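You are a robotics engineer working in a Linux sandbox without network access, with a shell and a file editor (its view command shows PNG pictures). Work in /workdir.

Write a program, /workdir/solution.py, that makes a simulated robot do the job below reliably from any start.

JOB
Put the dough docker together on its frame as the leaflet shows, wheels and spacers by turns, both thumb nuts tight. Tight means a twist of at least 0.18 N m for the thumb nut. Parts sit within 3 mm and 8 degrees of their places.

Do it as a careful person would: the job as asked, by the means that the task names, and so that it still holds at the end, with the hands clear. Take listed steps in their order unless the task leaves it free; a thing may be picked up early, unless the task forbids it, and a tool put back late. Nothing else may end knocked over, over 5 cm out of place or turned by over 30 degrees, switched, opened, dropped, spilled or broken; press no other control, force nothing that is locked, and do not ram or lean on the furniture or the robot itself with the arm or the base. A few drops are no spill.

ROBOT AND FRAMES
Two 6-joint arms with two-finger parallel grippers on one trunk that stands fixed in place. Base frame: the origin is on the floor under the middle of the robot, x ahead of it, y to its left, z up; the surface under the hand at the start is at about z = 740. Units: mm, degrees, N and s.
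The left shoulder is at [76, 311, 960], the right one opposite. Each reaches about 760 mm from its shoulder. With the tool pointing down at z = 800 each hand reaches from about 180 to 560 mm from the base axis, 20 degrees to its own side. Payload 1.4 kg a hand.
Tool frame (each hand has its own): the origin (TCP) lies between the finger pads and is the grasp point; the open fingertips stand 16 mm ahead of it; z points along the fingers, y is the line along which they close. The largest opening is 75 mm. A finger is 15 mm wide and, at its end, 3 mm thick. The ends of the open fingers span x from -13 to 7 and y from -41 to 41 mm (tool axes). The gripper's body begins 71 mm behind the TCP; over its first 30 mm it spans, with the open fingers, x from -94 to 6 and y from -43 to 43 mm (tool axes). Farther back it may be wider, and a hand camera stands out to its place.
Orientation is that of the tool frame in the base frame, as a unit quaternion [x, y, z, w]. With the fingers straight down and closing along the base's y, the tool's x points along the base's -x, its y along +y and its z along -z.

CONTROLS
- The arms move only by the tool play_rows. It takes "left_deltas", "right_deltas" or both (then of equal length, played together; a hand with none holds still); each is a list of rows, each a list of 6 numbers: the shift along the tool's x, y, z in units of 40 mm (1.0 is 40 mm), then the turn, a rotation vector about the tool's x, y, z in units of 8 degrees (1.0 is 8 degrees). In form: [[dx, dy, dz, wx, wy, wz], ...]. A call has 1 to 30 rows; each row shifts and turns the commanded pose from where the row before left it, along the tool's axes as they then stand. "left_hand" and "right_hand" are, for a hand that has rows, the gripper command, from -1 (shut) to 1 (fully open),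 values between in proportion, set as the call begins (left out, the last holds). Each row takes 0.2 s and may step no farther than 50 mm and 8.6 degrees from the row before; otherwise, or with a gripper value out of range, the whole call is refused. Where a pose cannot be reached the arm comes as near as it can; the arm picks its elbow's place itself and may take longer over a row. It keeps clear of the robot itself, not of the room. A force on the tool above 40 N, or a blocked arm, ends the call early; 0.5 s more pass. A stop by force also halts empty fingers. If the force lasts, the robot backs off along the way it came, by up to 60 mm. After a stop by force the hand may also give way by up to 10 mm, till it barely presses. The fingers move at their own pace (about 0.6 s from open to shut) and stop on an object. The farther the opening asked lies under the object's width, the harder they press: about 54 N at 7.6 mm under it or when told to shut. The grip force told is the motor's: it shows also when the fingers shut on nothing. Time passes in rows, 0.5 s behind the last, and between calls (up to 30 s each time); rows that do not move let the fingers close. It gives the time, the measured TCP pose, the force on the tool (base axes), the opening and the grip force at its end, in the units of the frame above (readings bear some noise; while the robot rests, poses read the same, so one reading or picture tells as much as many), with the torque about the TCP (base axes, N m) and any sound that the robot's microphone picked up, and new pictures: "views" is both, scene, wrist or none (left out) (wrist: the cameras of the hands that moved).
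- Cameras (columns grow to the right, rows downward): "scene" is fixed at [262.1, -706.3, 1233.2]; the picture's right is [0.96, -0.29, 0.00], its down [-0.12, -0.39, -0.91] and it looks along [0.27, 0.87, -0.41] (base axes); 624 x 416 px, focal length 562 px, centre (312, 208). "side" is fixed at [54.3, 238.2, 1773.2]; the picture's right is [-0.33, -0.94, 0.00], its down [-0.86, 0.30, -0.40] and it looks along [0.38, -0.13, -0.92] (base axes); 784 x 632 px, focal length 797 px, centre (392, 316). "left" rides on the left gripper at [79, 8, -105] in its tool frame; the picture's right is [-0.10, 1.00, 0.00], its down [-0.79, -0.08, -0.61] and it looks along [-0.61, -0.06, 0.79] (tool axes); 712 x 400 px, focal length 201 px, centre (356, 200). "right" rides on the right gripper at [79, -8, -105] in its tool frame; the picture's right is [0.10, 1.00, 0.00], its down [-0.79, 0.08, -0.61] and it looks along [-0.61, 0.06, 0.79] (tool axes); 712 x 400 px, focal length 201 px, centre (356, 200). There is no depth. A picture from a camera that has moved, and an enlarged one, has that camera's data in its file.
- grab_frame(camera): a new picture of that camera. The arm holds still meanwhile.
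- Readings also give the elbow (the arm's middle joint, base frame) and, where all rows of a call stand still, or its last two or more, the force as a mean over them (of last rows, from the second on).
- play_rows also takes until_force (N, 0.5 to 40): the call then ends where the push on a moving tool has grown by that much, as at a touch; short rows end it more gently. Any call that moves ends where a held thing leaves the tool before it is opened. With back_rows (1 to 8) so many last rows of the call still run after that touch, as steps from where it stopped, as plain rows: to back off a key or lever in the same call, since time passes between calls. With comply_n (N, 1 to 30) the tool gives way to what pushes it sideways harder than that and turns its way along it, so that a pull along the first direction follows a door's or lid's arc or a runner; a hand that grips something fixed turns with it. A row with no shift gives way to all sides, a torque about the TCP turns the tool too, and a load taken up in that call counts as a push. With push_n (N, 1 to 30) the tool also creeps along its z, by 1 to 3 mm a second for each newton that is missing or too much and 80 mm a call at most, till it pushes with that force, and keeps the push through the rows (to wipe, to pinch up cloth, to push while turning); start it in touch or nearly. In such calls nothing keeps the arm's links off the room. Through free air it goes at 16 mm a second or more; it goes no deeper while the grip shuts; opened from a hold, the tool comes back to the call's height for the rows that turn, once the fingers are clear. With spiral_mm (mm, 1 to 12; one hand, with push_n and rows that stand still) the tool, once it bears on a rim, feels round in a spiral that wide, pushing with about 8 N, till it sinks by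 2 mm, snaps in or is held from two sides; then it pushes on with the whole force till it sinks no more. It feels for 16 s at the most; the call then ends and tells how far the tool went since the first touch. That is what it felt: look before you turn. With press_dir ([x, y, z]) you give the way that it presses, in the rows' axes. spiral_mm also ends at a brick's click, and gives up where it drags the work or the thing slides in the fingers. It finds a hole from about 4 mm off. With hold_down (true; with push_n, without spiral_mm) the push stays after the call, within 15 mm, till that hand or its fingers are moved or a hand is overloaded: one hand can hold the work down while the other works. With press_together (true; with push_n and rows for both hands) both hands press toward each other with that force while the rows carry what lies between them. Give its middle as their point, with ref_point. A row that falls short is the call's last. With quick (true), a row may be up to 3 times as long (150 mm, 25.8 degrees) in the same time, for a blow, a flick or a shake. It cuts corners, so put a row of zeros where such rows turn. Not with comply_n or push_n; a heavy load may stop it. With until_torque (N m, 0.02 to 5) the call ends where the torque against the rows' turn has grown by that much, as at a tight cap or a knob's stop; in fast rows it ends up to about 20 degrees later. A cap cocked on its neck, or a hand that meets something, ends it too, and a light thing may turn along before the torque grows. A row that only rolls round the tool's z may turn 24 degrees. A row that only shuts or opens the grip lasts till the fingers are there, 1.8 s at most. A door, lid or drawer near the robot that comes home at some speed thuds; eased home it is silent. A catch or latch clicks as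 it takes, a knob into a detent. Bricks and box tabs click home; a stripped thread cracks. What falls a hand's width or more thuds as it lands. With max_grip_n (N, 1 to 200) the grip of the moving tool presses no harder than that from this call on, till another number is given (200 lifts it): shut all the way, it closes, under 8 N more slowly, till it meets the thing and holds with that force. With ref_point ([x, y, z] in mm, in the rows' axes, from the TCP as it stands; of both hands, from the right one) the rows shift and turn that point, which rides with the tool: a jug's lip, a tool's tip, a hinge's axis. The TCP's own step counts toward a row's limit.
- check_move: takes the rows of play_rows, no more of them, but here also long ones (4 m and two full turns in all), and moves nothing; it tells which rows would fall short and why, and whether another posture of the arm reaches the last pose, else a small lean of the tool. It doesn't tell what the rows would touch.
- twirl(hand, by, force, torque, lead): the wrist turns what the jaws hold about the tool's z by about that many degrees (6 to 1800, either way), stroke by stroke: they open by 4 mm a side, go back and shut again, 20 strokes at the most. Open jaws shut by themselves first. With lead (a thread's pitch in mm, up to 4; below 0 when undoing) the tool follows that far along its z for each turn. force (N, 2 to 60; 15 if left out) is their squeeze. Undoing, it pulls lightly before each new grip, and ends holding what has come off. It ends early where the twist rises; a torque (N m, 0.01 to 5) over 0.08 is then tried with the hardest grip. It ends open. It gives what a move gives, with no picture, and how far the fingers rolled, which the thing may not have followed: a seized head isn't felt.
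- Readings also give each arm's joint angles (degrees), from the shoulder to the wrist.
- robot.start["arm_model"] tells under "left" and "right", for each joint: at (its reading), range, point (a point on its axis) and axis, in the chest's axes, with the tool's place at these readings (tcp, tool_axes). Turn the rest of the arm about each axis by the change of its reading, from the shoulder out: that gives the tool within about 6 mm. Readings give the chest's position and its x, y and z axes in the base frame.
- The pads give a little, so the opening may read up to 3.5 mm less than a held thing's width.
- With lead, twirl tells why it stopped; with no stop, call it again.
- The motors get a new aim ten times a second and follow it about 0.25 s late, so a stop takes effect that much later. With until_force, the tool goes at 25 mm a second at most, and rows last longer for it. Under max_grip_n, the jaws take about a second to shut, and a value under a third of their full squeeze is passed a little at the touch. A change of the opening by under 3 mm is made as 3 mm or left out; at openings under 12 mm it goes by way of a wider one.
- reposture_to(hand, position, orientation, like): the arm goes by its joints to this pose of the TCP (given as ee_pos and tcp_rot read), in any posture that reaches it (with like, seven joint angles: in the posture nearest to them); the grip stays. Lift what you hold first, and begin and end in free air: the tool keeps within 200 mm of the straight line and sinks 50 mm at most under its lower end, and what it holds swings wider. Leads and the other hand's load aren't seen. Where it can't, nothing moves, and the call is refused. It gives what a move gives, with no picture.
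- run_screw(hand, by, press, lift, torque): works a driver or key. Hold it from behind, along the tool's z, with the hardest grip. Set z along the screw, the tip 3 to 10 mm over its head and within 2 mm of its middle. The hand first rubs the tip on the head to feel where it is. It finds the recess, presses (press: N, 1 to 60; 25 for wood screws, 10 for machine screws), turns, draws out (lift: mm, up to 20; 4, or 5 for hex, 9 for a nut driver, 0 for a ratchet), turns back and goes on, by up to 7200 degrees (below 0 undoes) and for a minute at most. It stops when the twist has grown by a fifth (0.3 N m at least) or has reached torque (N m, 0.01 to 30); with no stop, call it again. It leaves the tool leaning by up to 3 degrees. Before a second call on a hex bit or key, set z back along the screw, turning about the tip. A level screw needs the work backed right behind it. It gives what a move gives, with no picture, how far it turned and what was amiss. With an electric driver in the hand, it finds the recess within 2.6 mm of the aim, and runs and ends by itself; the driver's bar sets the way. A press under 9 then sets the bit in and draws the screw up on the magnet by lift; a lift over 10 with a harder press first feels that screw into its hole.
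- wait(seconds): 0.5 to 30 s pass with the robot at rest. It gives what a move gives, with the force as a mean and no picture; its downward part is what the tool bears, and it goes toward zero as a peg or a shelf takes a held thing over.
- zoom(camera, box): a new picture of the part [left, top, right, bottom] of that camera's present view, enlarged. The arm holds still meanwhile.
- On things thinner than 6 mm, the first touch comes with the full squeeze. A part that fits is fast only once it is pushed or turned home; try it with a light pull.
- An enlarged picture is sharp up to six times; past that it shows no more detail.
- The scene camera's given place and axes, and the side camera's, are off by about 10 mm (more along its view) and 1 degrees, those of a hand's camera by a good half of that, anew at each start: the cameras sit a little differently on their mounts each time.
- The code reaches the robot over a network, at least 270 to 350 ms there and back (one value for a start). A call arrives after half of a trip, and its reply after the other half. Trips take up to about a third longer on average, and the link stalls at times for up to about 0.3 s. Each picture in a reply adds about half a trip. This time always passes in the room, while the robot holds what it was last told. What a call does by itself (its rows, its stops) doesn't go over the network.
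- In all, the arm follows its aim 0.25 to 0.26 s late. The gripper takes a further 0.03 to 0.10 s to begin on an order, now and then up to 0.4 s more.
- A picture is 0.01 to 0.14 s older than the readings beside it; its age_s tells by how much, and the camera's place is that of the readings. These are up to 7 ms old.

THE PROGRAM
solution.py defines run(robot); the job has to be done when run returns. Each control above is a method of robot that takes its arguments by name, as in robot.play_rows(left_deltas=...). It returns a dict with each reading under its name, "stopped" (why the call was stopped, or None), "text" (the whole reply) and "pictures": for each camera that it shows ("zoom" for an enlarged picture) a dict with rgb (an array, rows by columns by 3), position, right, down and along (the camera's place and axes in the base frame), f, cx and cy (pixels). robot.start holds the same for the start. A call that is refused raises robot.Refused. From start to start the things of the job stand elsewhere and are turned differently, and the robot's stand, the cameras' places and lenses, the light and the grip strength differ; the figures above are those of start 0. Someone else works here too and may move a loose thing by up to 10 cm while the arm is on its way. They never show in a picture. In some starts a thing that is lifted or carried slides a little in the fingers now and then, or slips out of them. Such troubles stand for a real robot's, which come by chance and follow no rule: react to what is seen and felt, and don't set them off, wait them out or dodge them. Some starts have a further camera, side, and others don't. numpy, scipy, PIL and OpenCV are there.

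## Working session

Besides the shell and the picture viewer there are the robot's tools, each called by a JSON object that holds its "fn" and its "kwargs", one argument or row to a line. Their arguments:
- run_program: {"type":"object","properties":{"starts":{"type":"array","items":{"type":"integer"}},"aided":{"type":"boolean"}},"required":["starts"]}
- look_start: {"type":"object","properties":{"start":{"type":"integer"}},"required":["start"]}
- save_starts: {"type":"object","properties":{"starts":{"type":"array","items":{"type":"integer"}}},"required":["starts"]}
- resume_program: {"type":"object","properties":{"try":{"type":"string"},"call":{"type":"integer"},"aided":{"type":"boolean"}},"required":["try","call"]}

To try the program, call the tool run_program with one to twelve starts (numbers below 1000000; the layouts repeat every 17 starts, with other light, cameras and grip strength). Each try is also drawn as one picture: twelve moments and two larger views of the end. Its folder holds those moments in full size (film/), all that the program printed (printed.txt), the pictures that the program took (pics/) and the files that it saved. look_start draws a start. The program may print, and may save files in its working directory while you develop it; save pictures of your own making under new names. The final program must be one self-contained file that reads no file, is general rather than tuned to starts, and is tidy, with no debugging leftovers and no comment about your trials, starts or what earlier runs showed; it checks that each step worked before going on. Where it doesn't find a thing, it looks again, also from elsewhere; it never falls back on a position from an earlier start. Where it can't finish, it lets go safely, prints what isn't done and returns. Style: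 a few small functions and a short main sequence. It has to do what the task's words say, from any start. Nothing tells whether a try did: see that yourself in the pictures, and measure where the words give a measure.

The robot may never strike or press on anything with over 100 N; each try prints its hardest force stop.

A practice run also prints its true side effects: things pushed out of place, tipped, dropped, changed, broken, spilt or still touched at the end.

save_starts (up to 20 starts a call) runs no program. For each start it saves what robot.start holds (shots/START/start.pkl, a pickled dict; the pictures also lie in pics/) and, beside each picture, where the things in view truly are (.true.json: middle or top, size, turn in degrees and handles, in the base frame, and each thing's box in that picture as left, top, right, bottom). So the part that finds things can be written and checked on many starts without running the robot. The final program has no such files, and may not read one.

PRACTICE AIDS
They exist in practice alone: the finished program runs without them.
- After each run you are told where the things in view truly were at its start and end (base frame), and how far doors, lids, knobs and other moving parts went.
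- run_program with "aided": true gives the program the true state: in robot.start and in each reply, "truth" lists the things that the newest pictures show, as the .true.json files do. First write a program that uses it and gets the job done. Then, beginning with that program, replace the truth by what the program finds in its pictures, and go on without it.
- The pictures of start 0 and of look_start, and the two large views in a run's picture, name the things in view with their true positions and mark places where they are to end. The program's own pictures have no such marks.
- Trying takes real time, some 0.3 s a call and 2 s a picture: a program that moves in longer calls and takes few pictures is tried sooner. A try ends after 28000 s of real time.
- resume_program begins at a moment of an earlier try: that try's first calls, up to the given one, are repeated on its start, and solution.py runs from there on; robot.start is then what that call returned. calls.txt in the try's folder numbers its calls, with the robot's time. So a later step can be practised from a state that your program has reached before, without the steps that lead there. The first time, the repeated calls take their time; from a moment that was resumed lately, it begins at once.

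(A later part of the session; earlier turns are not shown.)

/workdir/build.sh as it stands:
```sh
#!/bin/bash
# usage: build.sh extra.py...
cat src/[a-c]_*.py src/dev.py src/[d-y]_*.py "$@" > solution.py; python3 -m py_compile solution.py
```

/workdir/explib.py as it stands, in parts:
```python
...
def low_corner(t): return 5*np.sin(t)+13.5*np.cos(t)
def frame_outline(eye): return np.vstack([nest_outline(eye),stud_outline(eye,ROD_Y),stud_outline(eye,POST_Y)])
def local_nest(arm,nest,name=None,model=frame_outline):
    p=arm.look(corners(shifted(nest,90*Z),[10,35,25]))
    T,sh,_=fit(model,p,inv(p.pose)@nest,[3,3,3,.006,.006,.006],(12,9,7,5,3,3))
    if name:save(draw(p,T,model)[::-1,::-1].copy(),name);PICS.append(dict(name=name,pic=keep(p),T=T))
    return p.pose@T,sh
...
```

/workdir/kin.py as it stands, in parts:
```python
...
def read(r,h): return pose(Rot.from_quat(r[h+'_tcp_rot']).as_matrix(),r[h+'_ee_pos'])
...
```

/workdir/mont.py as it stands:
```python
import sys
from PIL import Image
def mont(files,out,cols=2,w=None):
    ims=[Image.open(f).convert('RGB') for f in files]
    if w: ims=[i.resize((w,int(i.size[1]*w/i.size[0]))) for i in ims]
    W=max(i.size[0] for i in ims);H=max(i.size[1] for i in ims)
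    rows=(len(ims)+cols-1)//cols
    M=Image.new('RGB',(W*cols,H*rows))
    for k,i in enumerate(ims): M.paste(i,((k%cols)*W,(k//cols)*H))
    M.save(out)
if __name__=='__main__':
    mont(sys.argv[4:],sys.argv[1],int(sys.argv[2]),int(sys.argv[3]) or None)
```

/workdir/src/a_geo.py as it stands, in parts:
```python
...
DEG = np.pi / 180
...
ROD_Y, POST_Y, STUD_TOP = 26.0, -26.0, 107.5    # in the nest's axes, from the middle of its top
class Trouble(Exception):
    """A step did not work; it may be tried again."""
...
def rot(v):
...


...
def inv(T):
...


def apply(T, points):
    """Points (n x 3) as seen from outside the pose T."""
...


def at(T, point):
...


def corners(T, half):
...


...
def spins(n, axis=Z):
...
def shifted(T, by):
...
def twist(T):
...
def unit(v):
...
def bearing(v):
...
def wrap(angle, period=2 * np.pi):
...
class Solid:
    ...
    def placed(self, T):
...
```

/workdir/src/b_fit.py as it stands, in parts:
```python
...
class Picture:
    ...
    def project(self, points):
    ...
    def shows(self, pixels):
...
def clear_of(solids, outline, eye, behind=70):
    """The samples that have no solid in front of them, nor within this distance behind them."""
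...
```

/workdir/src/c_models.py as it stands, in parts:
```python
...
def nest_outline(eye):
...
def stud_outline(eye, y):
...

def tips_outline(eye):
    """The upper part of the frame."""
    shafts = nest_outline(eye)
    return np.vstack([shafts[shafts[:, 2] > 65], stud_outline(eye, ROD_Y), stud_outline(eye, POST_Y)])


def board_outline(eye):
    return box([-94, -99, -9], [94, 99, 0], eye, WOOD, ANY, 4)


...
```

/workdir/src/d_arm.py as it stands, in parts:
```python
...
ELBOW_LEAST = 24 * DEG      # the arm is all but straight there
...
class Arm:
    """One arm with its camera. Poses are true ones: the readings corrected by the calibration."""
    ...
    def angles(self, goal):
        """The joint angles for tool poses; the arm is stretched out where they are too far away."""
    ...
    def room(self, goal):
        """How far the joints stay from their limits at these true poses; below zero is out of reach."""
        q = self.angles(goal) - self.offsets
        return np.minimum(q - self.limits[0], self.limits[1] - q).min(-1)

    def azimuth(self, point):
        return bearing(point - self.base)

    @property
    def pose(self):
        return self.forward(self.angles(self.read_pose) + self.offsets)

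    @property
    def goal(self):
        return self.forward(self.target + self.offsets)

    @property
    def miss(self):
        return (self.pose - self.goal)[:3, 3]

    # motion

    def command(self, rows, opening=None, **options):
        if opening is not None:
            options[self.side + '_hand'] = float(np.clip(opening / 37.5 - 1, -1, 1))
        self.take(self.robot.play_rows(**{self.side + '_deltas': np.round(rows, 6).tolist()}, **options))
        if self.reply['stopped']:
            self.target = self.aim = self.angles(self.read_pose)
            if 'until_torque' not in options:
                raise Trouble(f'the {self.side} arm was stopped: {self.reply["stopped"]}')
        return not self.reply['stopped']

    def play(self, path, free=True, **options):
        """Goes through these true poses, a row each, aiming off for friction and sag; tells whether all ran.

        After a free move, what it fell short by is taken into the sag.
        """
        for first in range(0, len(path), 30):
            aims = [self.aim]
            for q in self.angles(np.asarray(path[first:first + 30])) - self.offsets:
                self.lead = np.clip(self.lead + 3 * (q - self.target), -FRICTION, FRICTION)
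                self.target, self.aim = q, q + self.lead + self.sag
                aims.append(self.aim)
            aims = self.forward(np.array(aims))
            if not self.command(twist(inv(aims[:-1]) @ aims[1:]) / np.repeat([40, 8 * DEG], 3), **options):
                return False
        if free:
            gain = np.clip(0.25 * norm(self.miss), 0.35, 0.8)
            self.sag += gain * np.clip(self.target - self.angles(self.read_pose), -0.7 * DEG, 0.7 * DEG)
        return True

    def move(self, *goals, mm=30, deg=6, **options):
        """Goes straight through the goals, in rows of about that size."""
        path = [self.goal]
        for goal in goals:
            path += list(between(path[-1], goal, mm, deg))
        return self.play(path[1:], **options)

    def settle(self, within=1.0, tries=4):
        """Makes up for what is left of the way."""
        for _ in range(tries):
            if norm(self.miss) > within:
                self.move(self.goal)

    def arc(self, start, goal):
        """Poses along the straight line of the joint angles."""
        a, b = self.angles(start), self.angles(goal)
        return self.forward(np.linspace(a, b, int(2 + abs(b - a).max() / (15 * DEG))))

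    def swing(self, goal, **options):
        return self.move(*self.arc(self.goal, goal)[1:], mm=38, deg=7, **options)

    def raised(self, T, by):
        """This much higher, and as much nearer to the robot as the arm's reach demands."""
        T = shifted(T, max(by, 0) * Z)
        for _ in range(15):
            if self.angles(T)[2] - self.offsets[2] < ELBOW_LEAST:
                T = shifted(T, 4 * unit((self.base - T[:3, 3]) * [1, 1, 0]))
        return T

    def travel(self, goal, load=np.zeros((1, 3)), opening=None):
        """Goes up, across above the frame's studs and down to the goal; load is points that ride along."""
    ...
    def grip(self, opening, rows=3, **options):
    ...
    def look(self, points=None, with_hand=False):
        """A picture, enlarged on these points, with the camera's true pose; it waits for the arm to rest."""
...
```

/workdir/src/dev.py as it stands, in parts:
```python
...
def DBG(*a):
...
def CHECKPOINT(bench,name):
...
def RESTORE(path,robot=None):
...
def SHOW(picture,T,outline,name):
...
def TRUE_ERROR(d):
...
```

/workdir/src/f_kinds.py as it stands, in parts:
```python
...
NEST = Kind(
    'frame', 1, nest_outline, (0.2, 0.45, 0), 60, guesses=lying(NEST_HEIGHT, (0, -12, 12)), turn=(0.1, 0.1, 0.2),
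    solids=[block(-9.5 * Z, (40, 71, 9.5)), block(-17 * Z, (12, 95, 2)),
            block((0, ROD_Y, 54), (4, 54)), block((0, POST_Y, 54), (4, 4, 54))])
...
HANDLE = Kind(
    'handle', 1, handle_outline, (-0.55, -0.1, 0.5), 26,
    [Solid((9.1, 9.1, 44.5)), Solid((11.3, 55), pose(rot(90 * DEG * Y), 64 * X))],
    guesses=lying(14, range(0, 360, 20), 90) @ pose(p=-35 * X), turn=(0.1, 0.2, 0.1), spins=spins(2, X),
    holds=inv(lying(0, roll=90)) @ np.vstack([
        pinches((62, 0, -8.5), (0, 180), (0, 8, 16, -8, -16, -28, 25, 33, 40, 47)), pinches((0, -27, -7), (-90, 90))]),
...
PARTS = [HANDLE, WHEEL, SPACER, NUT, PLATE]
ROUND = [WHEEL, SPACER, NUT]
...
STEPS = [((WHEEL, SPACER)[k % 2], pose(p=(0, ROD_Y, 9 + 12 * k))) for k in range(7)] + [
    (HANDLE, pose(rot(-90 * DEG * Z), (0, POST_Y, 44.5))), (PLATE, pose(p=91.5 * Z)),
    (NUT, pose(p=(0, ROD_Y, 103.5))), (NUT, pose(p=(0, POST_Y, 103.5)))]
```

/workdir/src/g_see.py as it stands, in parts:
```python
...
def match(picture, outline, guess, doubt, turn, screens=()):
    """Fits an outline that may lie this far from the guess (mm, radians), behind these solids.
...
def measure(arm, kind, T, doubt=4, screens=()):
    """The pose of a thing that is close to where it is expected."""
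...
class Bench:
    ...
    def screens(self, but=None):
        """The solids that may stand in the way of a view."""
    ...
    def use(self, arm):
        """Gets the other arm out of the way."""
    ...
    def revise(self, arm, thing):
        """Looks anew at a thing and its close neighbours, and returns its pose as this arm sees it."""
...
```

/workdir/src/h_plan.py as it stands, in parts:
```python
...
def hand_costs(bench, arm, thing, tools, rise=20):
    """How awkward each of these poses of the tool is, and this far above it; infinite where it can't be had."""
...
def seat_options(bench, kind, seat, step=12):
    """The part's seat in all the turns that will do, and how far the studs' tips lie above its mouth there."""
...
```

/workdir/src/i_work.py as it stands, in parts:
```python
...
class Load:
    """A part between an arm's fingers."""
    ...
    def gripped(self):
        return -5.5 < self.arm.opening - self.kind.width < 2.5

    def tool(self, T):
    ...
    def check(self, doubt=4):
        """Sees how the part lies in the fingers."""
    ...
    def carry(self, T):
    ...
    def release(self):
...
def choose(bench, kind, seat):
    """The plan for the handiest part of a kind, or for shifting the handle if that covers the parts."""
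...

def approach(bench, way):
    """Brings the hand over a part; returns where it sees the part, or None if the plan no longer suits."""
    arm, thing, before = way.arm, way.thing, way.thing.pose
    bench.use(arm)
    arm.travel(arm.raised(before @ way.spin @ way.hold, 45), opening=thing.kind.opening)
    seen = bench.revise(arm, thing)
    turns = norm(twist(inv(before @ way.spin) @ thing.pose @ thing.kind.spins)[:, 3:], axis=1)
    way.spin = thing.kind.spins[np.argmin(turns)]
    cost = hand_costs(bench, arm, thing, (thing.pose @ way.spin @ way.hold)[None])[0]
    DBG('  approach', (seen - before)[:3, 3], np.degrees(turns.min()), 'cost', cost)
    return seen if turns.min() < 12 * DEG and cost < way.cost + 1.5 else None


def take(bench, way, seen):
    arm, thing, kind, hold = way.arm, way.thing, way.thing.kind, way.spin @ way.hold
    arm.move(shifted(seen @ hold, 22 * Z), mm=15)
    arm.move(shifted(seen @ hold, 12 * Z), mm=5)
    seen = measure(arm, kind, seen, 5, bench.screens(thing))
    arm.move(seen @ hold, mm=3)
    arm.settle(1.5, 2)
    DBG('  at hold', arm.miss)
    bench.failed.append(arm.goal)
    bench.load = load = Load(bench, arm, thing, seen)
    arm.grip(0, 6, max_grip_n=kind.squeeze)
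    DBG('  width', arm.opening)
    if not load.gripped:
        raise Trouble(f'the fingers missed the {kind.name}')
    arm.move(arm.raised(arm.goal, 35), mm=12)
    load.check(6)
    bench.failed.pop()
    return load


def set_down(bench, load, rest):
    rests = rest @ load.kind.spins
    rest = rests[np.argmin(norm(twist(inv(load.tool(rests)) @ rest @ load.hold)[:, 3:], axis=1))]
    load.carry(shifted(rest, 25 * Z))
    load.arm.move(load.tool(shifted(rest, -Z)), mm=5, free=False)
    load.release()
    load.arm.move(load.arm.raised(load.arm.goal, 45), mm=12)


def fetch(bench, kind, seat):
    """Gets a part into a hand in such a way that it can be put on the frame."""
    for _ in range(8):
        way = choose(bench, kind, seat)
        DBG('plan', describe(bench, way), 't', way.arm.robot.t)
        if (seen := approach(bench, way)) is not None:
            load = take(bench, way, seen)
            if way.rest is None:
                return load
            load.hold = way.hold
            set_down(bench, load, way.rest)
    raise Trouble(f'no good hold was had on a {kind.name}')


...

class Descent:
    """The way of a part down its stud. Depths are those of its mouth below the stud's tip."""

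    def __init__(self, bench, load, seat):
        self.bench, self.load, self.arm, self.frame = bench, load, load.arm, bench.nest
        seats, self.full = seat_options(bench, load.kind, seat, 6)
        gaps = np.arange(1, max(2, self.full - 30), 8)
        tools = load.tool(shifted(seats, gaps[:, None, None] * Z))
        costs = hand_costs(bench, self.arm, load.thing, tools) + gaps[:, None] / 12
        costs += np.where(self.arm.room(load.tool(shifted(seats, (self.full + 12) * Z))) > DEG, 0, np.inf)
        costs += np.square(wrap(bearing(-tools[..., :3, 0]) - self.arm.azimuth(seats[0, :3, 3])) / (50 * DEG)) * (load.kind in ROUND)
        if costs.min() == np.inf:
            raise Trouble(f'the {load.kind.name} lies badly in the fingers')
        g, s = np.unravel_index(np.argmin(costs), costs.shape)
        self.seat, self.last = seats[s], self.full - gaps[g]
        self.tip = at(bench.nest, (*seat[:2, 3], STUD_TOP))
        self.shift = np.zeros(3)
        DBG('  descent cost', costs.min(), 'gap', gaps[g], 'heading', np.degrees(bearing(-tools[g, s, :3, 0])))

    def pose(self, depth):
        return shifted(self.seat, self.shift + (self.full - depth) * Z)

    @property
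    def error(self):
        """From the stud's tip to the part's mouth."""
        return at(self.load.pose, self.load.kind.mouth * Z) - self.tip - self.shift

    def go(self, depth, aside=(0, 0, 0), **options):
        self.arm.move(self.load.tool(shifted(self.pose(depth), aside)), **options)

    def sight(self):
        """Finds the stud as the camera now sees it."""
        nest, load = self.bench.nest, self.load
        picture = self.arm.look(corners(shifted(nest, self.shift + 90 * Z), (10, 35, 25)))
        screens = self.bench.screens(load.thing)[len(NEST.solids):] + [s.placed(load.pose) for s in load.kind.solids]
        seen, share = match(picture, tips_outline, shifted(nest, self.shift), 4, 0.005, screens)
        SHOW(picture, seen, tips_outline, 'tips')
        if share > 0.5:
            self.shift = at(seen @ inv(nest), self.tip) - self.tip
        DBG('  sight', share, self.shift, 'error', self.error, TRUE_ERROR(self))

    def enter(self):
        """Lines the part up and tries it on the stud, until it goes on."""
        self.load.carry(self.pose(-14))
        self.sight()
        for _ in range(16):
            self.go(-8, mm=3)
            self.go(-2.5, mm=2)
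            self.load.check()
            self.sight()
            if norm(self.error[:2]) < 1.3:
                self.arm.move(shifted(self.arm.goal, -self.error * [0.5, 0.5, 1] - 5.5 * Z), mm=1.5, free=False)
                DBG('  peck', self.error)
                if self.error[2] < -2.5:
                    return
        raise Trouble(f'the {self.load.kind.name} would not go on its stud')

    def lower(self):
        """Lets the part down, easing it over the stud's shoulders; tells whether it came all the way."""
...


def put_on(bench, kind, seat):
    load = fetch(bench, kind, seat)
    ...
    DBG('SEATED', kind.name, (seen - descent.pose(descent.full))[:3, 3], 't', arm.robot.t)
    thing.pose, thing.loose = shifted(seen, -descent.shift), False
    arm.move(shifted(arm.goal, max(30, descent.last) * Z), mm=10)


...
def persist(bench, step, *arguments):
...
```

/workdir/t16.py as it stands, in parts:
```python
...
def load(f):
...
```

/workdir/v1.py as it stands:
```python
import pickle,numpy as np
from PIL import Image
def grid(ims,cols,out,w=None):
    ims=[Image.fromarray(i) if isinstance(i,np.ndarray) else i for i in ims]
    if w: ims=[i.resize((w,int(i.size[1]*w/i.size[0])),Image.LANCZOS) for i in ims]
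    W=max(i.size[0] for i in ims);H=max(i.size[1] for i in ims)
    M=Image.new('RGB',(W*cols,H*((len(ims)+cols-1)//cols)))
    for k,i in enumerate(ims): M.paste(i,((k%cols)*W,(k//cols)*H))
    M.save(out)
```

```bash
cd /workdir; python3 - <<'E'
p='src/d_arm.py';s=open(p).read()
s=s.replace('''        for _ in range(15):
            if self.angles(T)[2] - self.offsets[2] < ELBOW_LEAST:
                T = shifted(T, 4 * unit((self.base - T[:3, 3]) * [1, 1, 0]))
        return T''','''        for _ in range(50):
            if self.angles(T)[2] - self.offsets[2] > ELBOW_LEAST:
                break
            T = shifted(T, 4 * unit((self.base - T[:3, 3]) * [1, 1, 0]))
        return T''')
s=s.replace('''        if self.reply['stopped']:
            self.target = self.aim = self.angles(self.read_pose)
            if 'until_torque' not in options:
                raise Trouble(f'the {self.side} arm was stopped: {self.reply["stopped"]}')
        return not self.reply['stopped']
''','''        stopped = self.reply['stopped'] or 'out of reach' in self.reply['text'] and 'out of reach'
        if stopped:
            self.target = self.aim = self.angles(self.read_pose)
            if 'until_torque' not in options:
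                raise Trouble(f'the {self.side} arm was stopped: {stopped}')
        return not stopped
''')
open(p,'w').write(s)

p='src/i_work.py';s=open(p).read()
a=s.index('def approach(');b=s.index('def fetch(')
s=s[:a]+'''def approach(bench, way):
    """Brings the hand over a part; returns where it sees the part, or None if the plan no longer suits."""
    arm, thing, planned = way.arm, way.thing, way.thing.pose @ way.spin
    bench.use(arm)
    arm.travel(arm.raised(planned @ way.hold, 45), opening=thing.kind.opening)
    seen = bench.revise(arm, thing)
    turns = norm(twist(inv(planned) @ seen @ thing.kind.spins)[:, 3:], axis=1)
    spin = thing.kind.spins[np.argmin(turns)]
    cost = hand_costs(bench, arm, thing, (thing.pose @ spin @ way.hold)[None])[0]
    DBG('  approach', (seen - planned)[:3, 3], np.degrees(turns.min()), 'cost', cost)
    return seen @ spin if turns.min() < 12 * DEG and cost < way.cost + 1.5 else None


def take(bench, way, seen):
    arm, thing, kind = way.arm, way.thing, way.thing.kind
    arm.move(shifted(seen @ way.hold, 22 * Z), mm=15)
    arm.move(shifted(seen @ way.hold, 12 * Z), mm=5)
    seen = measure(arm, kind, seen, 5, bench.screens(thing))
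    arm.move(seen @ way.hold, mm=3)
    arm.settle(1.5, 2)
    DBG('  at hold', arm.miss)
    bench.failed.append(arm.goal)
    bench.load = load = Load(bench, arm, thing, seen)
    arm.grip(0, 6, max_grip_n=kind.squeeze)
    DBG('  width', arm.opening)
    if not load.gripped:
        raise Trouble(f'the fingers missed the {kind.name}')
    arm.move(arm.raised(arm.goal, 35), mm=12)
    load.check(6)
    bench.failed.pop()
    return load


def set_down(bench, load, rest):
    arm, rests = load.arm, rest @ load.kind.spins
    costs = hand_costs(bench, arm, load.thing, load.tool(shifted(rests, 4 * Z)))
    if costs.min() == np.inf:
        raise Trouble(f'the {load.kind.name} lies badly in the fingers')
    rest = rests[np.argmin(costs)]
    load.carry(shifted(rest, 25 * Z))
    arm.move(load.tool(shifted(rest, -Z)), mm=5, free=False)
    load.release()
    arm.move(arm.raised(arm.goal, 45), mm=12)


'''+s[b:]
s=s.replace("            load.hold = way.hold\n","")
s=s.replace("return -5.5 < self.arm.opening","return -6 < self.arm.opening")
a=s.index('    def enter(self):');b=s.index('def put_on(')
s=s[:a]+'''    @property
    def depth(self):
        return -self.error[2]

    def push(self, depth, aside=np.zeros(3)):
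        """Goes on down from where the part truly is."""
        self.arm.move(shifted(self.arm.goal, aside + (self.depth - depth) * Z), mm=1.5, free=False)

    def enter(self):
        """Lines the part up and tries it on the stud, until it goes on."""
        self.load.carry(self.pose(-14))
        self.sight()
        for _ in range(20):
            self.go(-9, mm=4, free=False)
            self.go(-3, mm=2)
            self.load.check()
            self.sight()
            if norm(self.error[:2]) < 1.3:
                self.push(5, -self.error * [0.5, 0.5, 0])
                DBG('  peck', self.error)
                if self.depth > 2:
                    return
        raise Trouble(f'the {self.load.kind.name} would not go on its stud')

    def ease(self, shoulder, tries):
        """Feels its way over a shoulder of the stud; tells whether it got past."""
        for k in range(tries):
            aside = 0.3 * np.sqrt(k % 12) * rot(2.4 * k * Z) @ X
            if k:
                self.go(shoulder - 5, aside, mm=4, free=False)
            if k % 6 == 1:
                self.load.check()
                self.sight()
            self.go(shoulder - 1.5, aside, mm=2, free=False)
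            before = self.error
            self.push(shoulder + 4)
            DBG('  lower', shoulder, k, before, self.error, self.arm.reply[self.arm.side + '_ft_force'])
            if self.depth > shoulder + 1.5:
                return True
        return False

    def lower(self):
        """Lets the part down as far as the hand can go."""
        kind = self.load.kind
        if not self.ease(13, 30 if kind is HANDLE else 4):
            return
        if kind is HANDLE and not self.ease(19, 30):
            return
        for depth in np.linspace(self.depth, self.last, int(2 + abs(self.last - self.depth) / 15))[1:]:
            self.go(depth, mm=4, free=False)
            DBG('  down', depth, self.error, self.arm.reply[self.arm.side + '_ft_force'])
            if self.depth < depth - 6:
                return


'''+s[b:]
s=s.replace("DBG('  sight', share, self.shift, 'error', self.error, TRUE_ERROR(self))","DBG('  sight', share, self.shift, 'error', self.error, 'miss', self.arm.miss, TRUE_ERROR(self))")
open(p,'w').write(s)
E
cat > exp12.py <<'E'
def run(robot):
    import glob
    t=robot.start['time']
    f=next(f for f in glob.glob('/workdir/runs/%s/cp_%s.pkl'%FROM) if abs(pickle.load(open(f,'rb'))['arms']['left']['read_pose'][:3,3]-robot.start['left_ee_pos']).max()<.6 and abs(pickle.load(open(f,'rb'))['arms']['right']['read_pose'][:3,3]-robot.start['right_ee_pos']).max()<.6)
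    bench=RESTORE(f,robot);first=sum(not t.loose for t in bench.things if t.kind in PARTS)
    try:
        for k,(kind,seat) in list(enumerate(STEPS))[first:LAST+1]:
            persist(bench,put_on,kind,seat)
            CHECKPOINT(bench,f'step{k}')
    except Trouble as t:print('gave up',k,t)
    print(time.process_time())
E
echo "FROM=('013_*','step6');LAST=8" > cfg.py; ./build.sh cfg.py exp12.py; grep "CHECKPOINT step6" runs/013_*/log.txt
```

```text
runs/013_start11/log.txt:CHECKPOINT step6 call 282 time 447.40
runs/013_start2/log.txt:CHECKPOINT step6 call 344 time 492.50
runs/013_start3/log.txt:CHECKPOINT step6 call 390 time 542.40
runs/013_start7/log.txt:CHECKPOINT step6 call 350 time 484.90
```

{"fn": "resume_program", "kwargs": {
  "try": "runs/013_start11",
  "call": 282,
  "aided": true
}}

```text
start 11: the program crashed; ended at 448 s after 0 calls; force stops 0; side effects: none; picture: runs/015_start11/film.png
truly, at the start (base frame, mm): spiked wheel middle [515.0, -138.0, 746.0], turned -106.0 degrees; spacer ring middle [438.0, -23.0, 746.0], turned -55.0 degrees; spiked wheel middle [629.0, -149.0, 746.0], turned -62.0 degrees; spacer ring middle [462.0, 40.0, 746.0], turned -131.0 degrees; spiked wheel middle [374.0, -254.0, 746.0], turned 86.0 degrees; spacer ring middle [704.0, 179.0, 746.0], turned 107.0 degrees; spiked wheel middle [566.0, -246.0, 746.0], turned 171.0 degrees; docker handle middle [570.0, 364.0, 760.0], turned -100.0 degrees; side plate middle [503.0, 302.0, 761.0], turned -89.0 degrees; thumb nut middle [388.0, -8.0, 747.0], turned -22.0 degrees; thumb nut middle [507.0, 177.0, 757.0], turned 61.0 degrees; mozzarella slice middle [510.0, -348.0, 754.0], turned -30.0 degrees; dough docker frame middle [557.0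, -10.0, 810.0], turned -90.0 degrees; mozzarella slice middle [507.0, -412.0, 754.0], turned 30.0 degrees; black olive middle [576.0, -348.0, 757.0], turned 7.0 degrees; parts board middle [554.0, 253.0, 762.0], turned -89.0 degrees
truly, at the end (base frame, mm): spiked wheel middle [558.0, 17.0, 840.0], turned -96.0 degrees; spacer ring middle [558.0, 17.0, 780.0], turned -25.0 degrees; spiked wheel middle [558.0, 17.0, 792.0], turned -83.0 degrees; spacer ring middle [557.0, 16.0, 804.0], turned -101.0 degrees; spiked wheel middle [558.0, 17.0, 816.0], turned 157.0 degrees; spacer ring middle [557.0, 16.0, 828.0], turned 79.0 degrees; spiked wheel middle [557.0, 16.0, 768.0], turned -179.0 degrees; docker handle middle [570.0, 364.0, 760.0], turned -100.0 degrees; side plate middle [503.0, 302.0, 761.0], turned -89.0 degrees; thumb nut middle [388.0, -8.0, 747.0], turned -22.0 degrees; thumb nut middle [507.0, 177.0, 757.0], turned 61.0 degrees; dough docker frame middle [557.0, -10.0, 810.0], turned -91.0 degrees; parts board middle [554.0, 253.0, 762.0], turned -89.0 degrees; leaflet middle [854.0, -43.0, 873.0], turned -90.0 degrees; mozzarella slice middle [510.0, -348.0, 754.0], turned -30.0 degrees; mozzarella slice middle [507.0, -412.0, 754.0], turned 30.0 degrees
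Traceback (most recent call last):
  File "solution.py", line 1465, in run
    f=next(f for f in glob.glob('/workdir/runs/%s/cp_%s.pkl'%FROM) if abs(pickle.load(open(f,'rb'))['arms']['left']['read_pose'][:3,3]-robot.start['left_ee_pos']).max()<.6 and abs(pickle.load(open(f,'rb'))['arms']['right']['read_pose'][:3,3]-robot.start['right_ee_pos']).max()<.6)
StopIteration
```

```bash
cd /workdir; cat > exp12.py <<'E'
def find_cp(robot):
    import glob
    def d(f):
        a=pickle.load(open(f,'rb'))['arms'];return sum(norm(a[s]['read_pose'][:3,3]-robot.start[s+'_ee_pos']) for s in a)
    f=min(glob.glob('/workdir/runs/%s/cp_%s.pkl'%FROM),key=d);DBG(f,d(f))
    return RESTORE(f,robot)
def run(robot):
    bench=find_cp(robot);first=sum(not t.loose for t in bench.things if t.kind in PARTS)
    try:
        for k,(kind,seat) in list(enumerate(STEPS))[first:LAST+1]:
            persist(bench,put_on,kind,seat)
            CHECKPOINT(bench,f'step{k}')
    except Trouble as t:print('gave up',k,t)
    print(time.process_time())
E
./build.sh cfg.py exp12.py
```

```text
(no output)
```

{"fn": "resume_program", "kwargs": {
  "try": "runs/013_start11",
  "call": 282,
  "aided": true
}}

```text
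start 11: the program ran to its end; ended at 453 s after 2 calls; force stops 0; side effects: none; picture: runs/016_start11/film.png
truly, at the start (base frame, mm): spiked wheel middle [515.0, -138.0, 746.0], turned -106.0 degrees; spacer ring middle [438.0, -23.0, 746.0], turned -55.0 degrees; spiked wheel middle [629.0, -149.0, 746.0], turned -62.0 degrees; spacer ring middle [462.0, 40.0, 746.0], turned -131.0 degrees; spiked wheel middle [374.0, -254.0, 746.0], turned 86.0 degrees; spacer ring middle [704.0, 179.0, 746.0], turned 107.0 degrees; spiked wheel middle [566.0, -246.0, 746.0], turned 171.0 degrees; docker handle middle [570.0, 364.0, 760.0], turned -100.0 degrees; side plate middle [503.0, 302.0, 761.0], turned -89.0 degrees; thumb nut middle [388.0, -8.0, 747.0], turned -22.0 degrees; thumb nut middle [507.0, 177.0, 757.0], turned 61.0 degrees; mozzarella slice middle [510.0, -348.0, 754.0], turned -30.0 degrees; dough docker frame middle [557.0, -10.0, 810.0], turned -90.0 degrees; mozzarella slice middle [507.0, -412.0, 754.0], turned 30.0 degrees; black olive middle [576.0, -348.0, 757.0], turned 7.0 degrees; parts board middle [554.0, 253.0, 762.0], turned -89.0 degrees
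truly, at the end (base frame, mm): spiked wheel middle [558.0, 17.0, 840.0], turned -96.0 degrees; spacer ring middle [558.0, 17.0, 780.0], turned -25.0 degrees; spiked wheel middle [558.0, 17.0, 792.0], turned -83.0 degrees; spacer ring middle [557.0, 16.0, 804.0], turned -101.0 degrees; spiked wheel middle [558.0, 17.0, 816.0], turned 157.0 degrees; spacer ring middle [557.0, 16.0, 828.0], turned 79.0 degrees; spiked wheel middle [557.0, 16.0, 768.0], turned -179.0 degrees; docker handle middle [570.0, 364.0, 760.0], turned -100.0 degrees; side plate middle [503.0, 302.0, 761.0], turned -89.0 degrees; thumb nut middle [388.0, -8.0, 747.0], turned -22.0 degrees; thumb nut middle [507.0, 177.0, 757.0], turned 61.0 degrees; parts board middle [554.0, 253.0, 762.0], turned -89.0 degrees; mozzarella slice middle [510.0, -348.0, 754.0], turned -30.0 degrees; mozzarella slice middle [507.0, -412.0, 754.0], turned 30.0 degrees; black olive middle [576.0, -348.0, 757.0], turned 7.0 degrees; mushroom cap middle [573.0, -412.0, 756.0], turned 67.0 degrees
gave up 7 the left arm was stopped: out of reach
0.493170919
```

```bash
cd /workdir; grep -v "neighbour\|identify" runs/016_start11/log.txt | cut -c1-170 | head -90
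```

```text
/workdir/runs/013_start11/cp_step6.pkl 1.47
plan ha@562,421 l c2.5 t17 h-106 t 0
TROUBLE the left arm was stopped: out of reach
```

```bash
cd /workdir; cat > t20.py <<'E'
from t10 import *
b=RESTORE('runs/013_start11/cp_step6.pkl');way=choose(b,*STEPS[7]);arm=way.arm
def cmd(s,rows,*a,**k):return True
def play(s,path,**k):
    for T in path:print(T[:3,3],np.degrees(s.angles(T)-s.offsets),np.degrees(s.room(T)))
Arm.play=play
arm.travel(arm.raised(way.thing.pose@way.spin@way.hold,45))
E
python3 t20.py; cat t10.py | head
```

```text
[536.91  20.19 904.28] [31.87 39.63 72.79 25.2  94.93  4.01] 48.79018062591462
[536.8   20.21 904.28] [31.88 39.65 72.73 25.29 94.93  4.02] 48.73486214174753
[543.89  45.12 906.74] [29.35 40.59 69.38 30.44 93.34 -3.09] 45.38387724412516
[550.97  70.04 909.19] [ 26.93  41.93  65.54  35.72  92.28 -10.24] 41.53826590331027
[555.9   94.77 910.56] [ 24.42  43.04  62.45  40.42  90.7  -17.35] 38.44857470856904
[560.84 119.5  911.93] [ 21.99  44.55  58.81  45.34  89.62 -24.5 ] 34.81289240974508
[563.7  143.55 912.29] [ 19.48  45.73  56.05  49.63  88.06 -31.61] 32.0542390294181
[566.56 167.59 912.66] [ 17.04  47.32  52.64  54.25  86.96 -38.76] 28.64346795371969
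[567.4  190.53 912.22] [ 14.54  48.47  50.25  58.19  85.41 -45.87] 26.248011760042253
[568.24 213.46 911.79] [ 12.09  50.11  47.04  62.59  84.31 -53.03] 23.035837845864283
[567.12 234.93 910.86] [  9.6   51.16  45.01  66.24  82.77 -60.13] 21.01177746594657
[566.   256.39 909.93] [  7.15  52.81  41.95  70.5   81.65 -67.29] 17.503272478910638
[562.99 276.09 908.85] [  4.66  53.71  40.3   73.9   80.12 -74.38] 14.100341997294434
[559.97 295.78 907.77] [  2.2   55.34  37.33  78.09  79.   -81.56] 9.907660072333782
[555.18 313.45 906.88] [ -0.28  56.04  36.1   81.26  77.47 -88.64] 6.738654359858576
[550.39 331.12 905.99] [ -2.75  57.65  33.21  85.42  76.34 -95.82] 2.579326080820947
[544.01 346.6  906.1 ] [  -5.23   58.14   32.26   88.5    74.83 -102.9 ] -0.5017463295433034
[537.63 362.07 906.21] [  -7.7    59.79   29.18   92.83   73.68 -110.09] -4.8288686049443825
[543.   362.77 874.58] [  -7.69   59.53   36.98   85.26   73.68 -110.07] 2.740021947447001
[548.36 363.46 842.94] [  -7.68   61.2    40.98   79.57   73.68 -110.06] 7.943859770702285
[553.73 364.16 811.31] [  -7.67   64.01   42.73   74.99   73.68 -110.04] 7.958112411729334
from solution import *
from v1 import grid
import json,glob
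def true_things(s):
    seen={}
    for f in sorted(glob.glob(f'/workdir/shots/{s}/pics/*.true.json')):
        for t in json.load(open(f))['things']: seen[(t['name'],tuple(t.get('centre',t.get('top',[]))))]=t
    return list(seen.values())
if __name__=='__main__':
  for s in (0,1,9,13):
```

```bash
cd /workdir; python3 - <<'E'
p='src/d_arm.py';s=open(p).read()
s=s.replace('''            for q in self.angles(np.asarray(path[first:first + 30])) - self.offsets:
''','''            angles = self.angles(np.asarray(path[first:first + 30])) - self.offsets
            for q in np.clip(angles, self.limits[0] + DEG, self.limits[1] - DEG):
''')
s=s.replace("if self.angles(T)[2] - self.offsets[2] > ELBOW_LEAST:","if self.angles(T)[2] - self.offsets[2] > ELBOW_LEAST + DEG:")
open(p,'w').write(s)
E
./build.sh cfg.py exp12.py
```

```text
(no output)
```

{"fn": "resume_program", "kwargs": {
  "try": "runs/013_start11",
  "call": 282,
  "aided": true
}}

```text
start 11: the program ran to its end; ended at 1081 s after 185 calls; force stops 0; side effects: docker frame tipped; docker handle is still touched; picture: runs/017_start11/film.png
truly, at the start (base frame, mm): spiked wheel middle [515.0, -138.0, 746.0], turned -106.0 degrees; spacer ring middle [438.0, -23.0, 746.0], turned -55.0 degrees; spiked wheel middle [629.0, -149.0, 746.0], turned -62.0 degrees; spacer ring middle [462.0, 40.0, 746.0], turned -131.0 degrees; spiked wheel middle [374.0, -254.0, 746.0], turned 86.0 degrees; spacer ring middle [704.0, 179.0, 746.0], turned 107.0 degrees; spiked wheel middle [566.0, -246.0, 746.0], turned 171.0 degrees; docker handle middle [570.0, 364.0, 760.0], turned -100.0 degrees; side plate middle [503.0, 302.0, 761.0], turned -89.0 degrees; thumb nut middle [388.0, -8.0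, 747.0], turned -22.0 degrees; thumb nut middle [507.0, 177.0, 757.0], turned 61.0 degrees; mozzarella slice middle [510.0, -348.0, 754.0], turned -30.0 degrees; dough docker frame middle [557.0, -10.0, 810.0], turned -90.0 degrees; mozzarella slice middle [507.0, -412.0, 754.0], turned 30.0 degrees; black olive middle [576.0, -348.0, 757.0], turned 7.0 degrees; parts board middle [554.0, 253.0, 762.0], turned -89.0 degrees
truly, at the end (base frame, mm): spiked wheel middle [719.0, 319.0, 878.0], turned -109.0 degrees; spacer ring middle [662.0, 339.0, 881.0], turned -120.0 degrees; spiked wheel middle [674.0, 335.0, 881.0], turned -110.0 degrees; spacer ring middle [685.0, 331.0, 880.0], turned -109.0 degrees; spiked wheel middle [696.0, 327.0, 880.0], turned 58.0 degrees; spacer ring middle [708.0, 323.0, 879.0], turned 71.0 degrees; spiked wheel middle [651.0, 343.0, 882.0], turned -101.0 degrees; docker handle middle [665.0, 229.0, 853.0], turned -110.0 degrees; side plate middle [503.0, 302.0, 761.0], turned -89.0 degrees; thumb nut middle [388.0, -8.0, 747.0], turned -22.0 degrees; thumb nut middle [507.0, 177.0, 757.0], turned 61.0 degrees; dough docker frame middle [683.0, 305.0, 877.0], turned -109.0 degrees; parts board middle [554.0, 253.0, 762.0], turned -89.0 degrees; mozzarella slice middle [510.0, -348.0, 754.0], turned -30.0 degrees; mozzarella slice middle [507.0, -412.0, 754.0], turned 30.0 degrees; leaflet middle [854.0, -43.0, 873.0], turned -90.0 degrees
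gave up 7 the left arm was stopped: out of reach
5.023699838
```

```bash
cd /workdir; grep -v "neighbour\|identify" runs/017_start11/log.txt | cut -c1-170 | head -90
```

```text
/workdir/runs/013_start11/cp_step6.pkl 1.47
plan ha@562,421 l c2.5 t17 h-106 t 0
  approach [ 0.39 -2.75 -6.45] 2.76 cost 1.66
  measure handle 0.98 [-0.11  2.72  4.16] [-1.29 -0.34 -1.92]
  at hold [1.   0.65 0.68]
  width 22.00
  measure handle 0.97 [ 2.79 -1.59  5.92] [ 0.35  0.28 -0.3 ]
  descent cost 0.88 gap 1.00 heading -97.49
  measure handle 0.95 [0.3  0.32 0.66] [ 0.53  0.05 -0.23]
  sight 0.42 [0. 0. 0.] error [  1.09   2.4  102.3 ] miss [ 1.33  2.68 -1.06] ('true', [5.0, -77.0, 114.0], 'tilts', 179, 0)
  measure handle 0.94 [0.35 0.95 0.33] [ 0.06 -0.03 -0.14]
  sight 0.30 [0. 0. 0.] error [ 0.77  1.42 94.11] miss [1.1  1.28 2.43] ('true', [6.0, -78.0, 107.0], 'tilts', 179, 0)
  measure handle 0.94 [0.25 0.49 0.56] [ 0.04 -0.04 -0.08]
  sight 0.30 [0. 0. 0.] error [ 0.94  0.39 94.48] miss [1.19 0.12 2.95] ('true', [6.0, -79.0, 108.0], 'tilts', 179, 0)
  peck [-0.68 -3.4  78.4 ]
  measure handle 0.96 [1.85 1.06 1.5 ] [ 0.47 -0.84  0.6 ]
  sight 0.26 [0. 0. 0.] error [-0.96 -2.2  91.38] miss [-1.7  -1.33 -1.77] ('true', [3.0, -80.0, 103.0], 'tilts', 178, 0)
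  measure handle 0.95 [0.61 1.01 0.16] [-0.06  0.11 -0.19]
  sight 0.24 [0. 0. 0.] error [-1.06  1.71 91.71] miss [-0.9   1.2   0.53] ('true', [4.0, -77.0, 105.0], 'tilts', 180, 0)
  measure handle 0.94 [ 0.39  0.66 -0.03] [ 0.03 -0.02 -0.06]
  sight 0.51 [-1.2  -3.55  0.99] error [ 0.58  4.5  91.24] miss [-0.14  0.67  0.71] ('true', [4.0, -78.0, 105.0], 'tilts', 179, 0)
  measure handle 0.94 [0.63 0.63 0.33] [ 0.19  0.   -0.03]
  sight 0.59 [-4.99 -3.03  1.04] error [ 4.3   1.13 91.45] miss [ 0.66  1.63 -0.3 ] ('true', [4.0, -80.0, 105.0], 'tilts', 179, 0)
  measure handle 0.95 [ 0.15 -0.01  0.32] [ 0.19  0.01 -0.07]
  sight 0.83 [-5.57 -2.9  -1.27] error [ 0.67  1.   94.48] miss [0.5  0.91 0.57] ('true', [0.0, -80.0, 106.0], 'tilts', 179, 0)
  peck [-1.93 -0.81 -6.04]
  lower 13 0 [-1.56 -0.26 73.88] [ -3.38  -1.2  -12.55] [-1.0, 1.5, 1.0]
  measure handle 0.95 [ 0.6   0.41 -0.62] [0.41 0.59 0.26]
  sight 0.37 [-5.57 -2.9  -1.27] error [-4.21  0.19 77.8 ] miss [-3.83 -0.37 -2.63] ('true', [-2.0, -81.0, 88.0], 'tilts', 179, 2)
  lower 13 1 [-4.39 -0.67 77.93] [ -2.62  -1.19 -15.48] [-1.0, 1.2, 0.7]
  lower 19 0 [-0.13  0.32 66.82] [ -3.4   -0.85 -17.24] [-0.3, 1.3, 0.9]
  measure handle 0.98 [ 1.91  0.5  -0.22] [0.28 0.08 0.88]
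  sight 0.34 [-5.57 -2.9  -1.27] error [-1.74 -0.87 70.77] miss [-2.57 -1.19 -3.82] ('true', [-2.0, -81.0, 81.0], 'tilts', 179, 1)
  lower 19 1 [-2.85 -1.18 72.  ] [ -2.34  -1.53 -19.82] [-4.8, 5.3, 4.0]
  lower 19 2 [-1.39 -1.37 69.45] [ -1.16  -0.9  -18.97] [-2.6, 3.0, 0.2]
  lower 19 3 [ 1.61 -1.02 71.32] [  1.6    0.78 -18.91] [-3.0, 2.1, 2.4]
  lower 19 4 [ 2.48 -2.09 67.72] [  1.47  -0.68 -18.4 ] [-1.4, 2.3, 1.1]
  lower 19 5 [ 6.81 -2.21 65.6 ] [  5.99  -1.21 -16.69] [-2.5, 2.3, 1.4]
  lower 19 6 [ 9.37 -2.39 64.04] [  9.18  -1.28 -14.61] [-3.3, 0.9, 0.5]
  measure handle 0.90 [-4.13  0.46 -0.27] [-1.96  0.27 -2.12]
  sight 0.19 [-5.57 -2.9  -1.27] error [ 9.99 -2.5  64.45] miss [ 13.66  -1.79 -10.89] ('true', [11.0, -82.0, 73.0], 'tilts', 175, 3)
  lower 19 7 [10.26 -6.39 68.91] [10.42 -9.18 53.41] [-3.6, 3.6, 10.8]
  lower 19 8 [15.91 -2.97 64.27] [ 10.45   0.88 -13.44] [-3.7, 2.9, 3.4]
  lower 19 9 [15.88 -3.24 46.87] [ 8.91 -1.98  2.93] [-4.5, 3.1, 3.7]
  lower 19 10 [14.73 -3.59 64.52] [ 10.41  -0.82 -13.1 ] [-2.5, 1.7, 1.4]
  lower 19 11 [16.26 -2.68 63.06] [  9.66  -0.19 -13.46] [-3.3, 2.7, 2.0]
  lower 19 12 [16.41 -3.42 47.23] [10.04 -2.33  2.52] [-3.5, 3.1, 2.6]
  measure handle 0.66 [-2.86  1.17 -0.59] [-0.95  0.58 -1.17]
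  sight 0.13 [-5.57 -2.9  -1.27] error [13.29 -1.23 62.88] miss [ 15.27  -1.92 -11.78] ('true', [13.0, -81.0, 72.0], 'tilts', 173, 5)
  lower 19 13 [13.1  -2.38 65.76] [11.83 -1.8  36.48] [-4.5, 5.7, 8.7]
  lower 19 14 [18.25 -1.27 62.69] [19.9  -0.73 39.07] [-1.9, 3.3, 8.4]
  lower 19 15 [18.25 -2.8  46.91] [17.26 -1.62  7.01] [-4.7, 4.4, 4.4]
  lower 19 16 [19.82 -0.56 48.31] [18.74  1.43 -3.58] [-3.2, 2.7, 4.5]
  lower 19 17 [19.34  1.66 46.38] [17.69  1.04 -2.4 ] [-0.1, -0.7, -0.6]
  lower 19 18 [20.54  2.56 43.33] [20.63  2.82 -4.16] [-0.9, 1.2, 1.3]
  measure handle 0.56 [ 0.41  1.44 -0.21] [-2.33  0.74  0.58]
  sight 0.41 [-5.57 -2.9  -1.27] error [24.81  8.18 41.4 ] miss [ 20.22   6.68 -33.62] ('true', [12.0, -80.0, 21.0], 'tilts', 161, 19)
  lower 19 19 [22.4   6.94 43.01] [20.85  3.01  1.89] [-2.4, 1.8, 1.3]
  lower 19 20 [20.5   2.68 44.65] [17.04  1.7  -9.25] [-1.2, 1.9, 1.6]
  lower 19 21 [21.18  1.77 49.96] [ 16.71   2.26 -12.79] [-1.8, 1.0, 1.2]
  lower 19 22 [17.2  -1.06 47.75] [ 14.27  -0.4  -17.44] [-1.4, 2.3, 1.4]
  lower 19 23 [16.97 -1.73 44.11] [16.92 -0.46 31.36] [-4.8, 7.5, 10.5]
  lower 19 24 [17.75 -0.18 32.85] [15.23 -0.95 -1.69] [-1.6, 2.7, 3.6]
  measure handle 0.35 [-1.87 -2.7  -3.07] [-0.09  0.7   0.07]
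TROUBLE the handle is not where it should be
```

```bash
cd /workdir; ls runs/017_start11/v0[0-2]*; python3 mont.py a.png 2 700 runs/017_start11/v005_tips.jpg runs/017_start11/v018_m_handl.jpg runs/017_start11/v019_tips.jpg runs/017_start11/v021_tips.jpg
```

```text
runs/017_start11/v001_id_handl.jpg
runs/017_start11/v002_m_handl.jpg
runs/017_start11/v003_m_handl.jpg
runs/017_start11/v004_m_handl.jpg
runs/017_start11/v005_tips.jpg
runs/017_start11/v006_m_handl.jpg
runs/017_start11/v007_tips.jpg
runs/017_start11/v008_m_handl.jpg
runs/017_start11/v009_tips.jpg
runs/017_start11/v010_m_handl.jpg
runs/017_start11/v011_tips.jpg
runs/017_start11/v012_m_handl.jpg
runs/017_start11/v013_tips.jpg
runs/017_start11/v014_m_handl.jpg
runs/017_start11/v015_tips.jpg
runs/017_start11/v016_m_handl.jpg
runs/017_start11/v017_tips.jpg
runs/017_start11/v018_m_handl.jpg
runs/017_start11/v019_tips.jpg
runs/017_start11/v020_m_handl.jpg
runs/017_start11/v021_tips.jpg
runs/017_start11/v022_m_handl.jpg
runs/017_start11/v023_tips.jpg
runs/017_start11/v024_m_handl.jpg
runs/017_start11/v025_tips.jpg
runs/017_start11/v026_m_handl.jpg
runs/017_start11/v027_tips.jpg
runs/017_start11/v028_m_handl.jpg
runs/017_start11/v029_tips.jpg
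```

View /workdir/a.png

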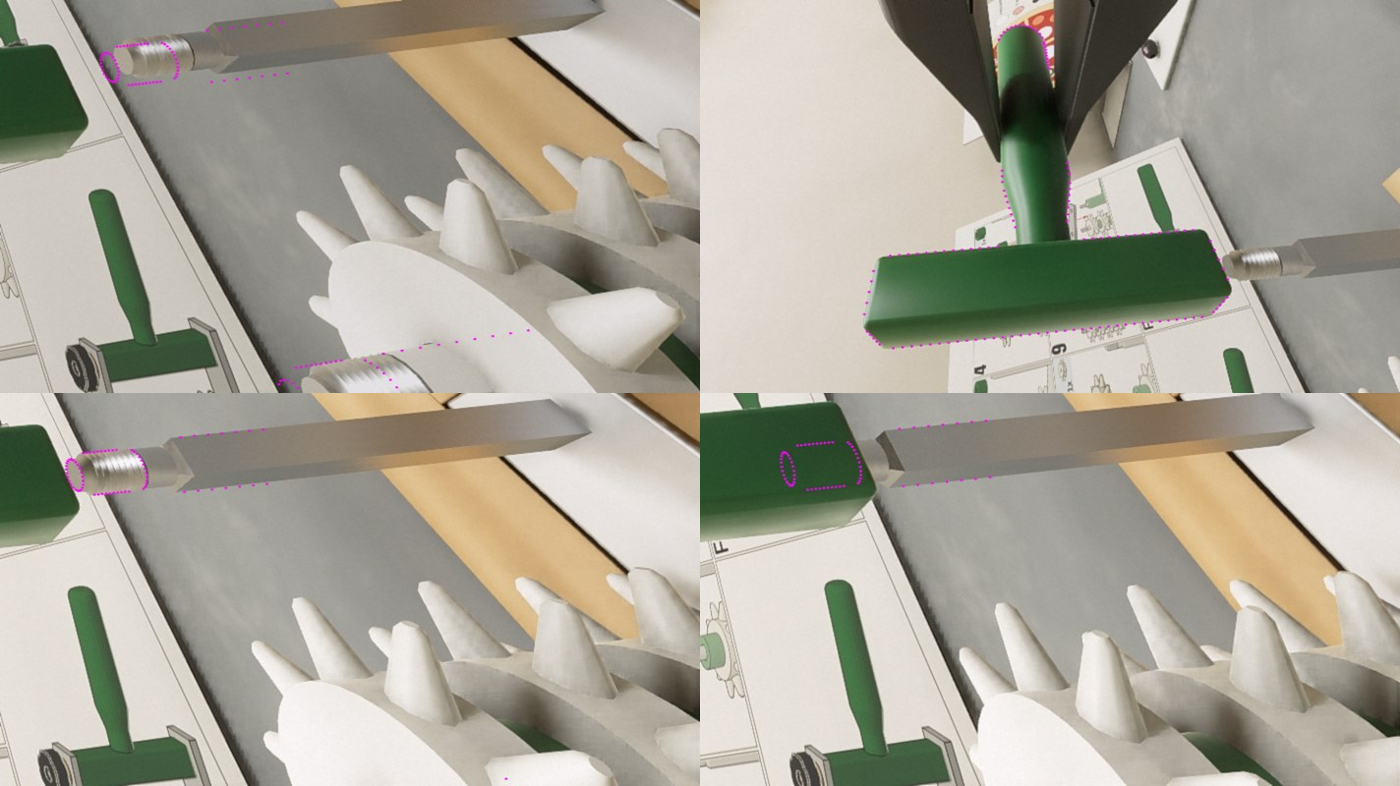

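```bash
cd /workdir; python3 - <<'E'
p='src/c_models.py';s=open(p).read()
a=s.index('def tips_outline');b=s.index('def board_outline')
s=s[:a]+'''def frame_outline(eye):
    return np.vstack([nest_outline(eye), stud_outline(eye, ROD_Y), stud_outline(eye, POST_Y)])


'''+s[b:]
open(p,'w').write(s)
p='src/i_work.py';s=open(p).read()
a=s.index('class Descent:');b=s.index('    def ease(')
s=s[:a]+'''class Descent:
    """The way of a part down its stud. Depths are those of its mouth below the stud's tip."""

    def __init__(self, bench, load, seat):
        self.bench, self.load, self.arm, self.frame = bench, load, load.arm, bench.nest
        seats, self.full = seat_options(bench, load.kind, seat, 6)
        gaps = np.arange(1, max(2, self.full - 30), 8)
        tools = load.tool(shifted(seats, gaps[:, None, None] * Z))
        costs = hand_costs(bench, self.arm, load.thing, tools) + gaps[:, None] / 12
        costs += np.where(self.arm.room(load.tool(shifted(seats, (self.full + 12) * Z))) > DEG, 0, np.inf)
        costs += np.square(wrap(bearing(-tools[..., :3, 0]) - self.arm.azimuth(seats[0, :3, 3])) / (50 * DEG)) * (load.kind in ROUND)
        if costs.min() == np.inf:
            raise Trouble(f'the {load.kind.name} lies badly in the fingers')
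        g, s = np.unravel_index(np.argmin(costs), costs.shape)
        self.seat, self.last = inv(bench.nest) @ seats[s], self.full - gaps[g]
        DBG('  descent cost', costs.min(), 'gap', gaps[g], 'heading', np.degrees(bearing(-tools[g, s, :3, 0])))

    def pose(self, depth):
        return self.frame @ shifted(self.seat, (self.full - depth) * Z)

    @property
    def error(self):
        """From the stud's tip to the part's mouth, in the frame's axes."""
        mouth = self.load.kind.mouth * self.seat[2, :3]
        return at(inv(self.frame) @ self.load.pose, mouth) - (*self.seat[:2, 3], STUD_TOP)

    @property
    def depth(self):
        return -self.error[2]

    def go(self, depth, aside=np.zeros(3), **options):
        self.arm.move(self.load.tool(shifted(self.pose(depth), aside)), **options)

    def push(self, depth, aside=np.zeros(3)):
        """Goes on down from where the part truly is."""
        self.arm.move(shifted(self.arm.goal, aside - min(depth - self.depth, 10) * Z), mm=1.5, free=False)

    def sight(self, whole=False):
        """Finds the frame, or only its studs, as the camera now sees it; tells whether it did."""
        load, frame = self.load, self.frame
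        height, half, doubt, turn = (50, (45, 75, 65), 12, 0.015) if whole else (90, (10, 35, 25), 3, 0.004)
        picture = self.arm.look(corners(shifted(frame, height * Z), half))
        screens = [solid.placed(frame @ inv(self.bench.nest)) for solid in self.bench.screens(load.thing)[len(NEST.solids):]]
        screens += [solid.placed(load.pose) for solid in load.kind.solids]

        def outline(eye):
            rows = frame_outline(eye)
            return rows[picture.shows(picture.project(apply(inv(picture.pose) @ frame, rows[:, :3])))]

        seen, share = match(picture, outline, frame, doubt, turn, screens)
        SHOW(picture, seen, lambda eye: clear_of([s.placed(inv(frame)) for s in screens], outline(eye), eye, -1), 'tips')
        if share > 0.55:
            self.frame = seen
        DBG('  sight', share, at(inv(self.bench.nest) @ seen, (*self.seat[:2, 3], STUD_TOP)) - (*self.seat[:2, 3], STUD_TOP), np.degrees(twist(inv(self.bench.nest) @ seen)[3:]), 'error', self.error, 'miss', self.arm.miss, TRUE_ERROR(self))
        return share > 0.55

    def enter(self):
        """Lines the part up and tries it on the stud, until it goes on."""
        self.load.carry(self.pose(-16))
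        if not self.sight(whole=True):
            raise Trouble('the frame is not to be seen in its nest')
        self.sight()
        for _ in range(20):
            self.go(-9, mm=4, free=False)
            self.go(-3, mm=2)
            self.load.check()
            if self.sight() and norm(self.error[:2]) < 1.3:
                self.push(5, -self.error * [0.5, 0.5, 0])
                DBG('  peck', self.error)
                if self.depth > 2:
                    return
        raise Trouble(f'the {self.load.kind.name} would not go on its stud')

'''+s[b:]
s=s.replace("thing.pose, thing.loose = shifted(seen, -descent.shift), False","thing.pose, thing.loose = bench.nest @ inv(descent.frame) @ seen, False")
s=s.replace("self.ease(13, 30 if","self.ease(13, 20 if").replace("self.ease(19, 30)","self.ease(19, 20)")
open(p,'w').write(s)
E
./build.sh cfg.py exp12.py
```

```text
(no output)
```

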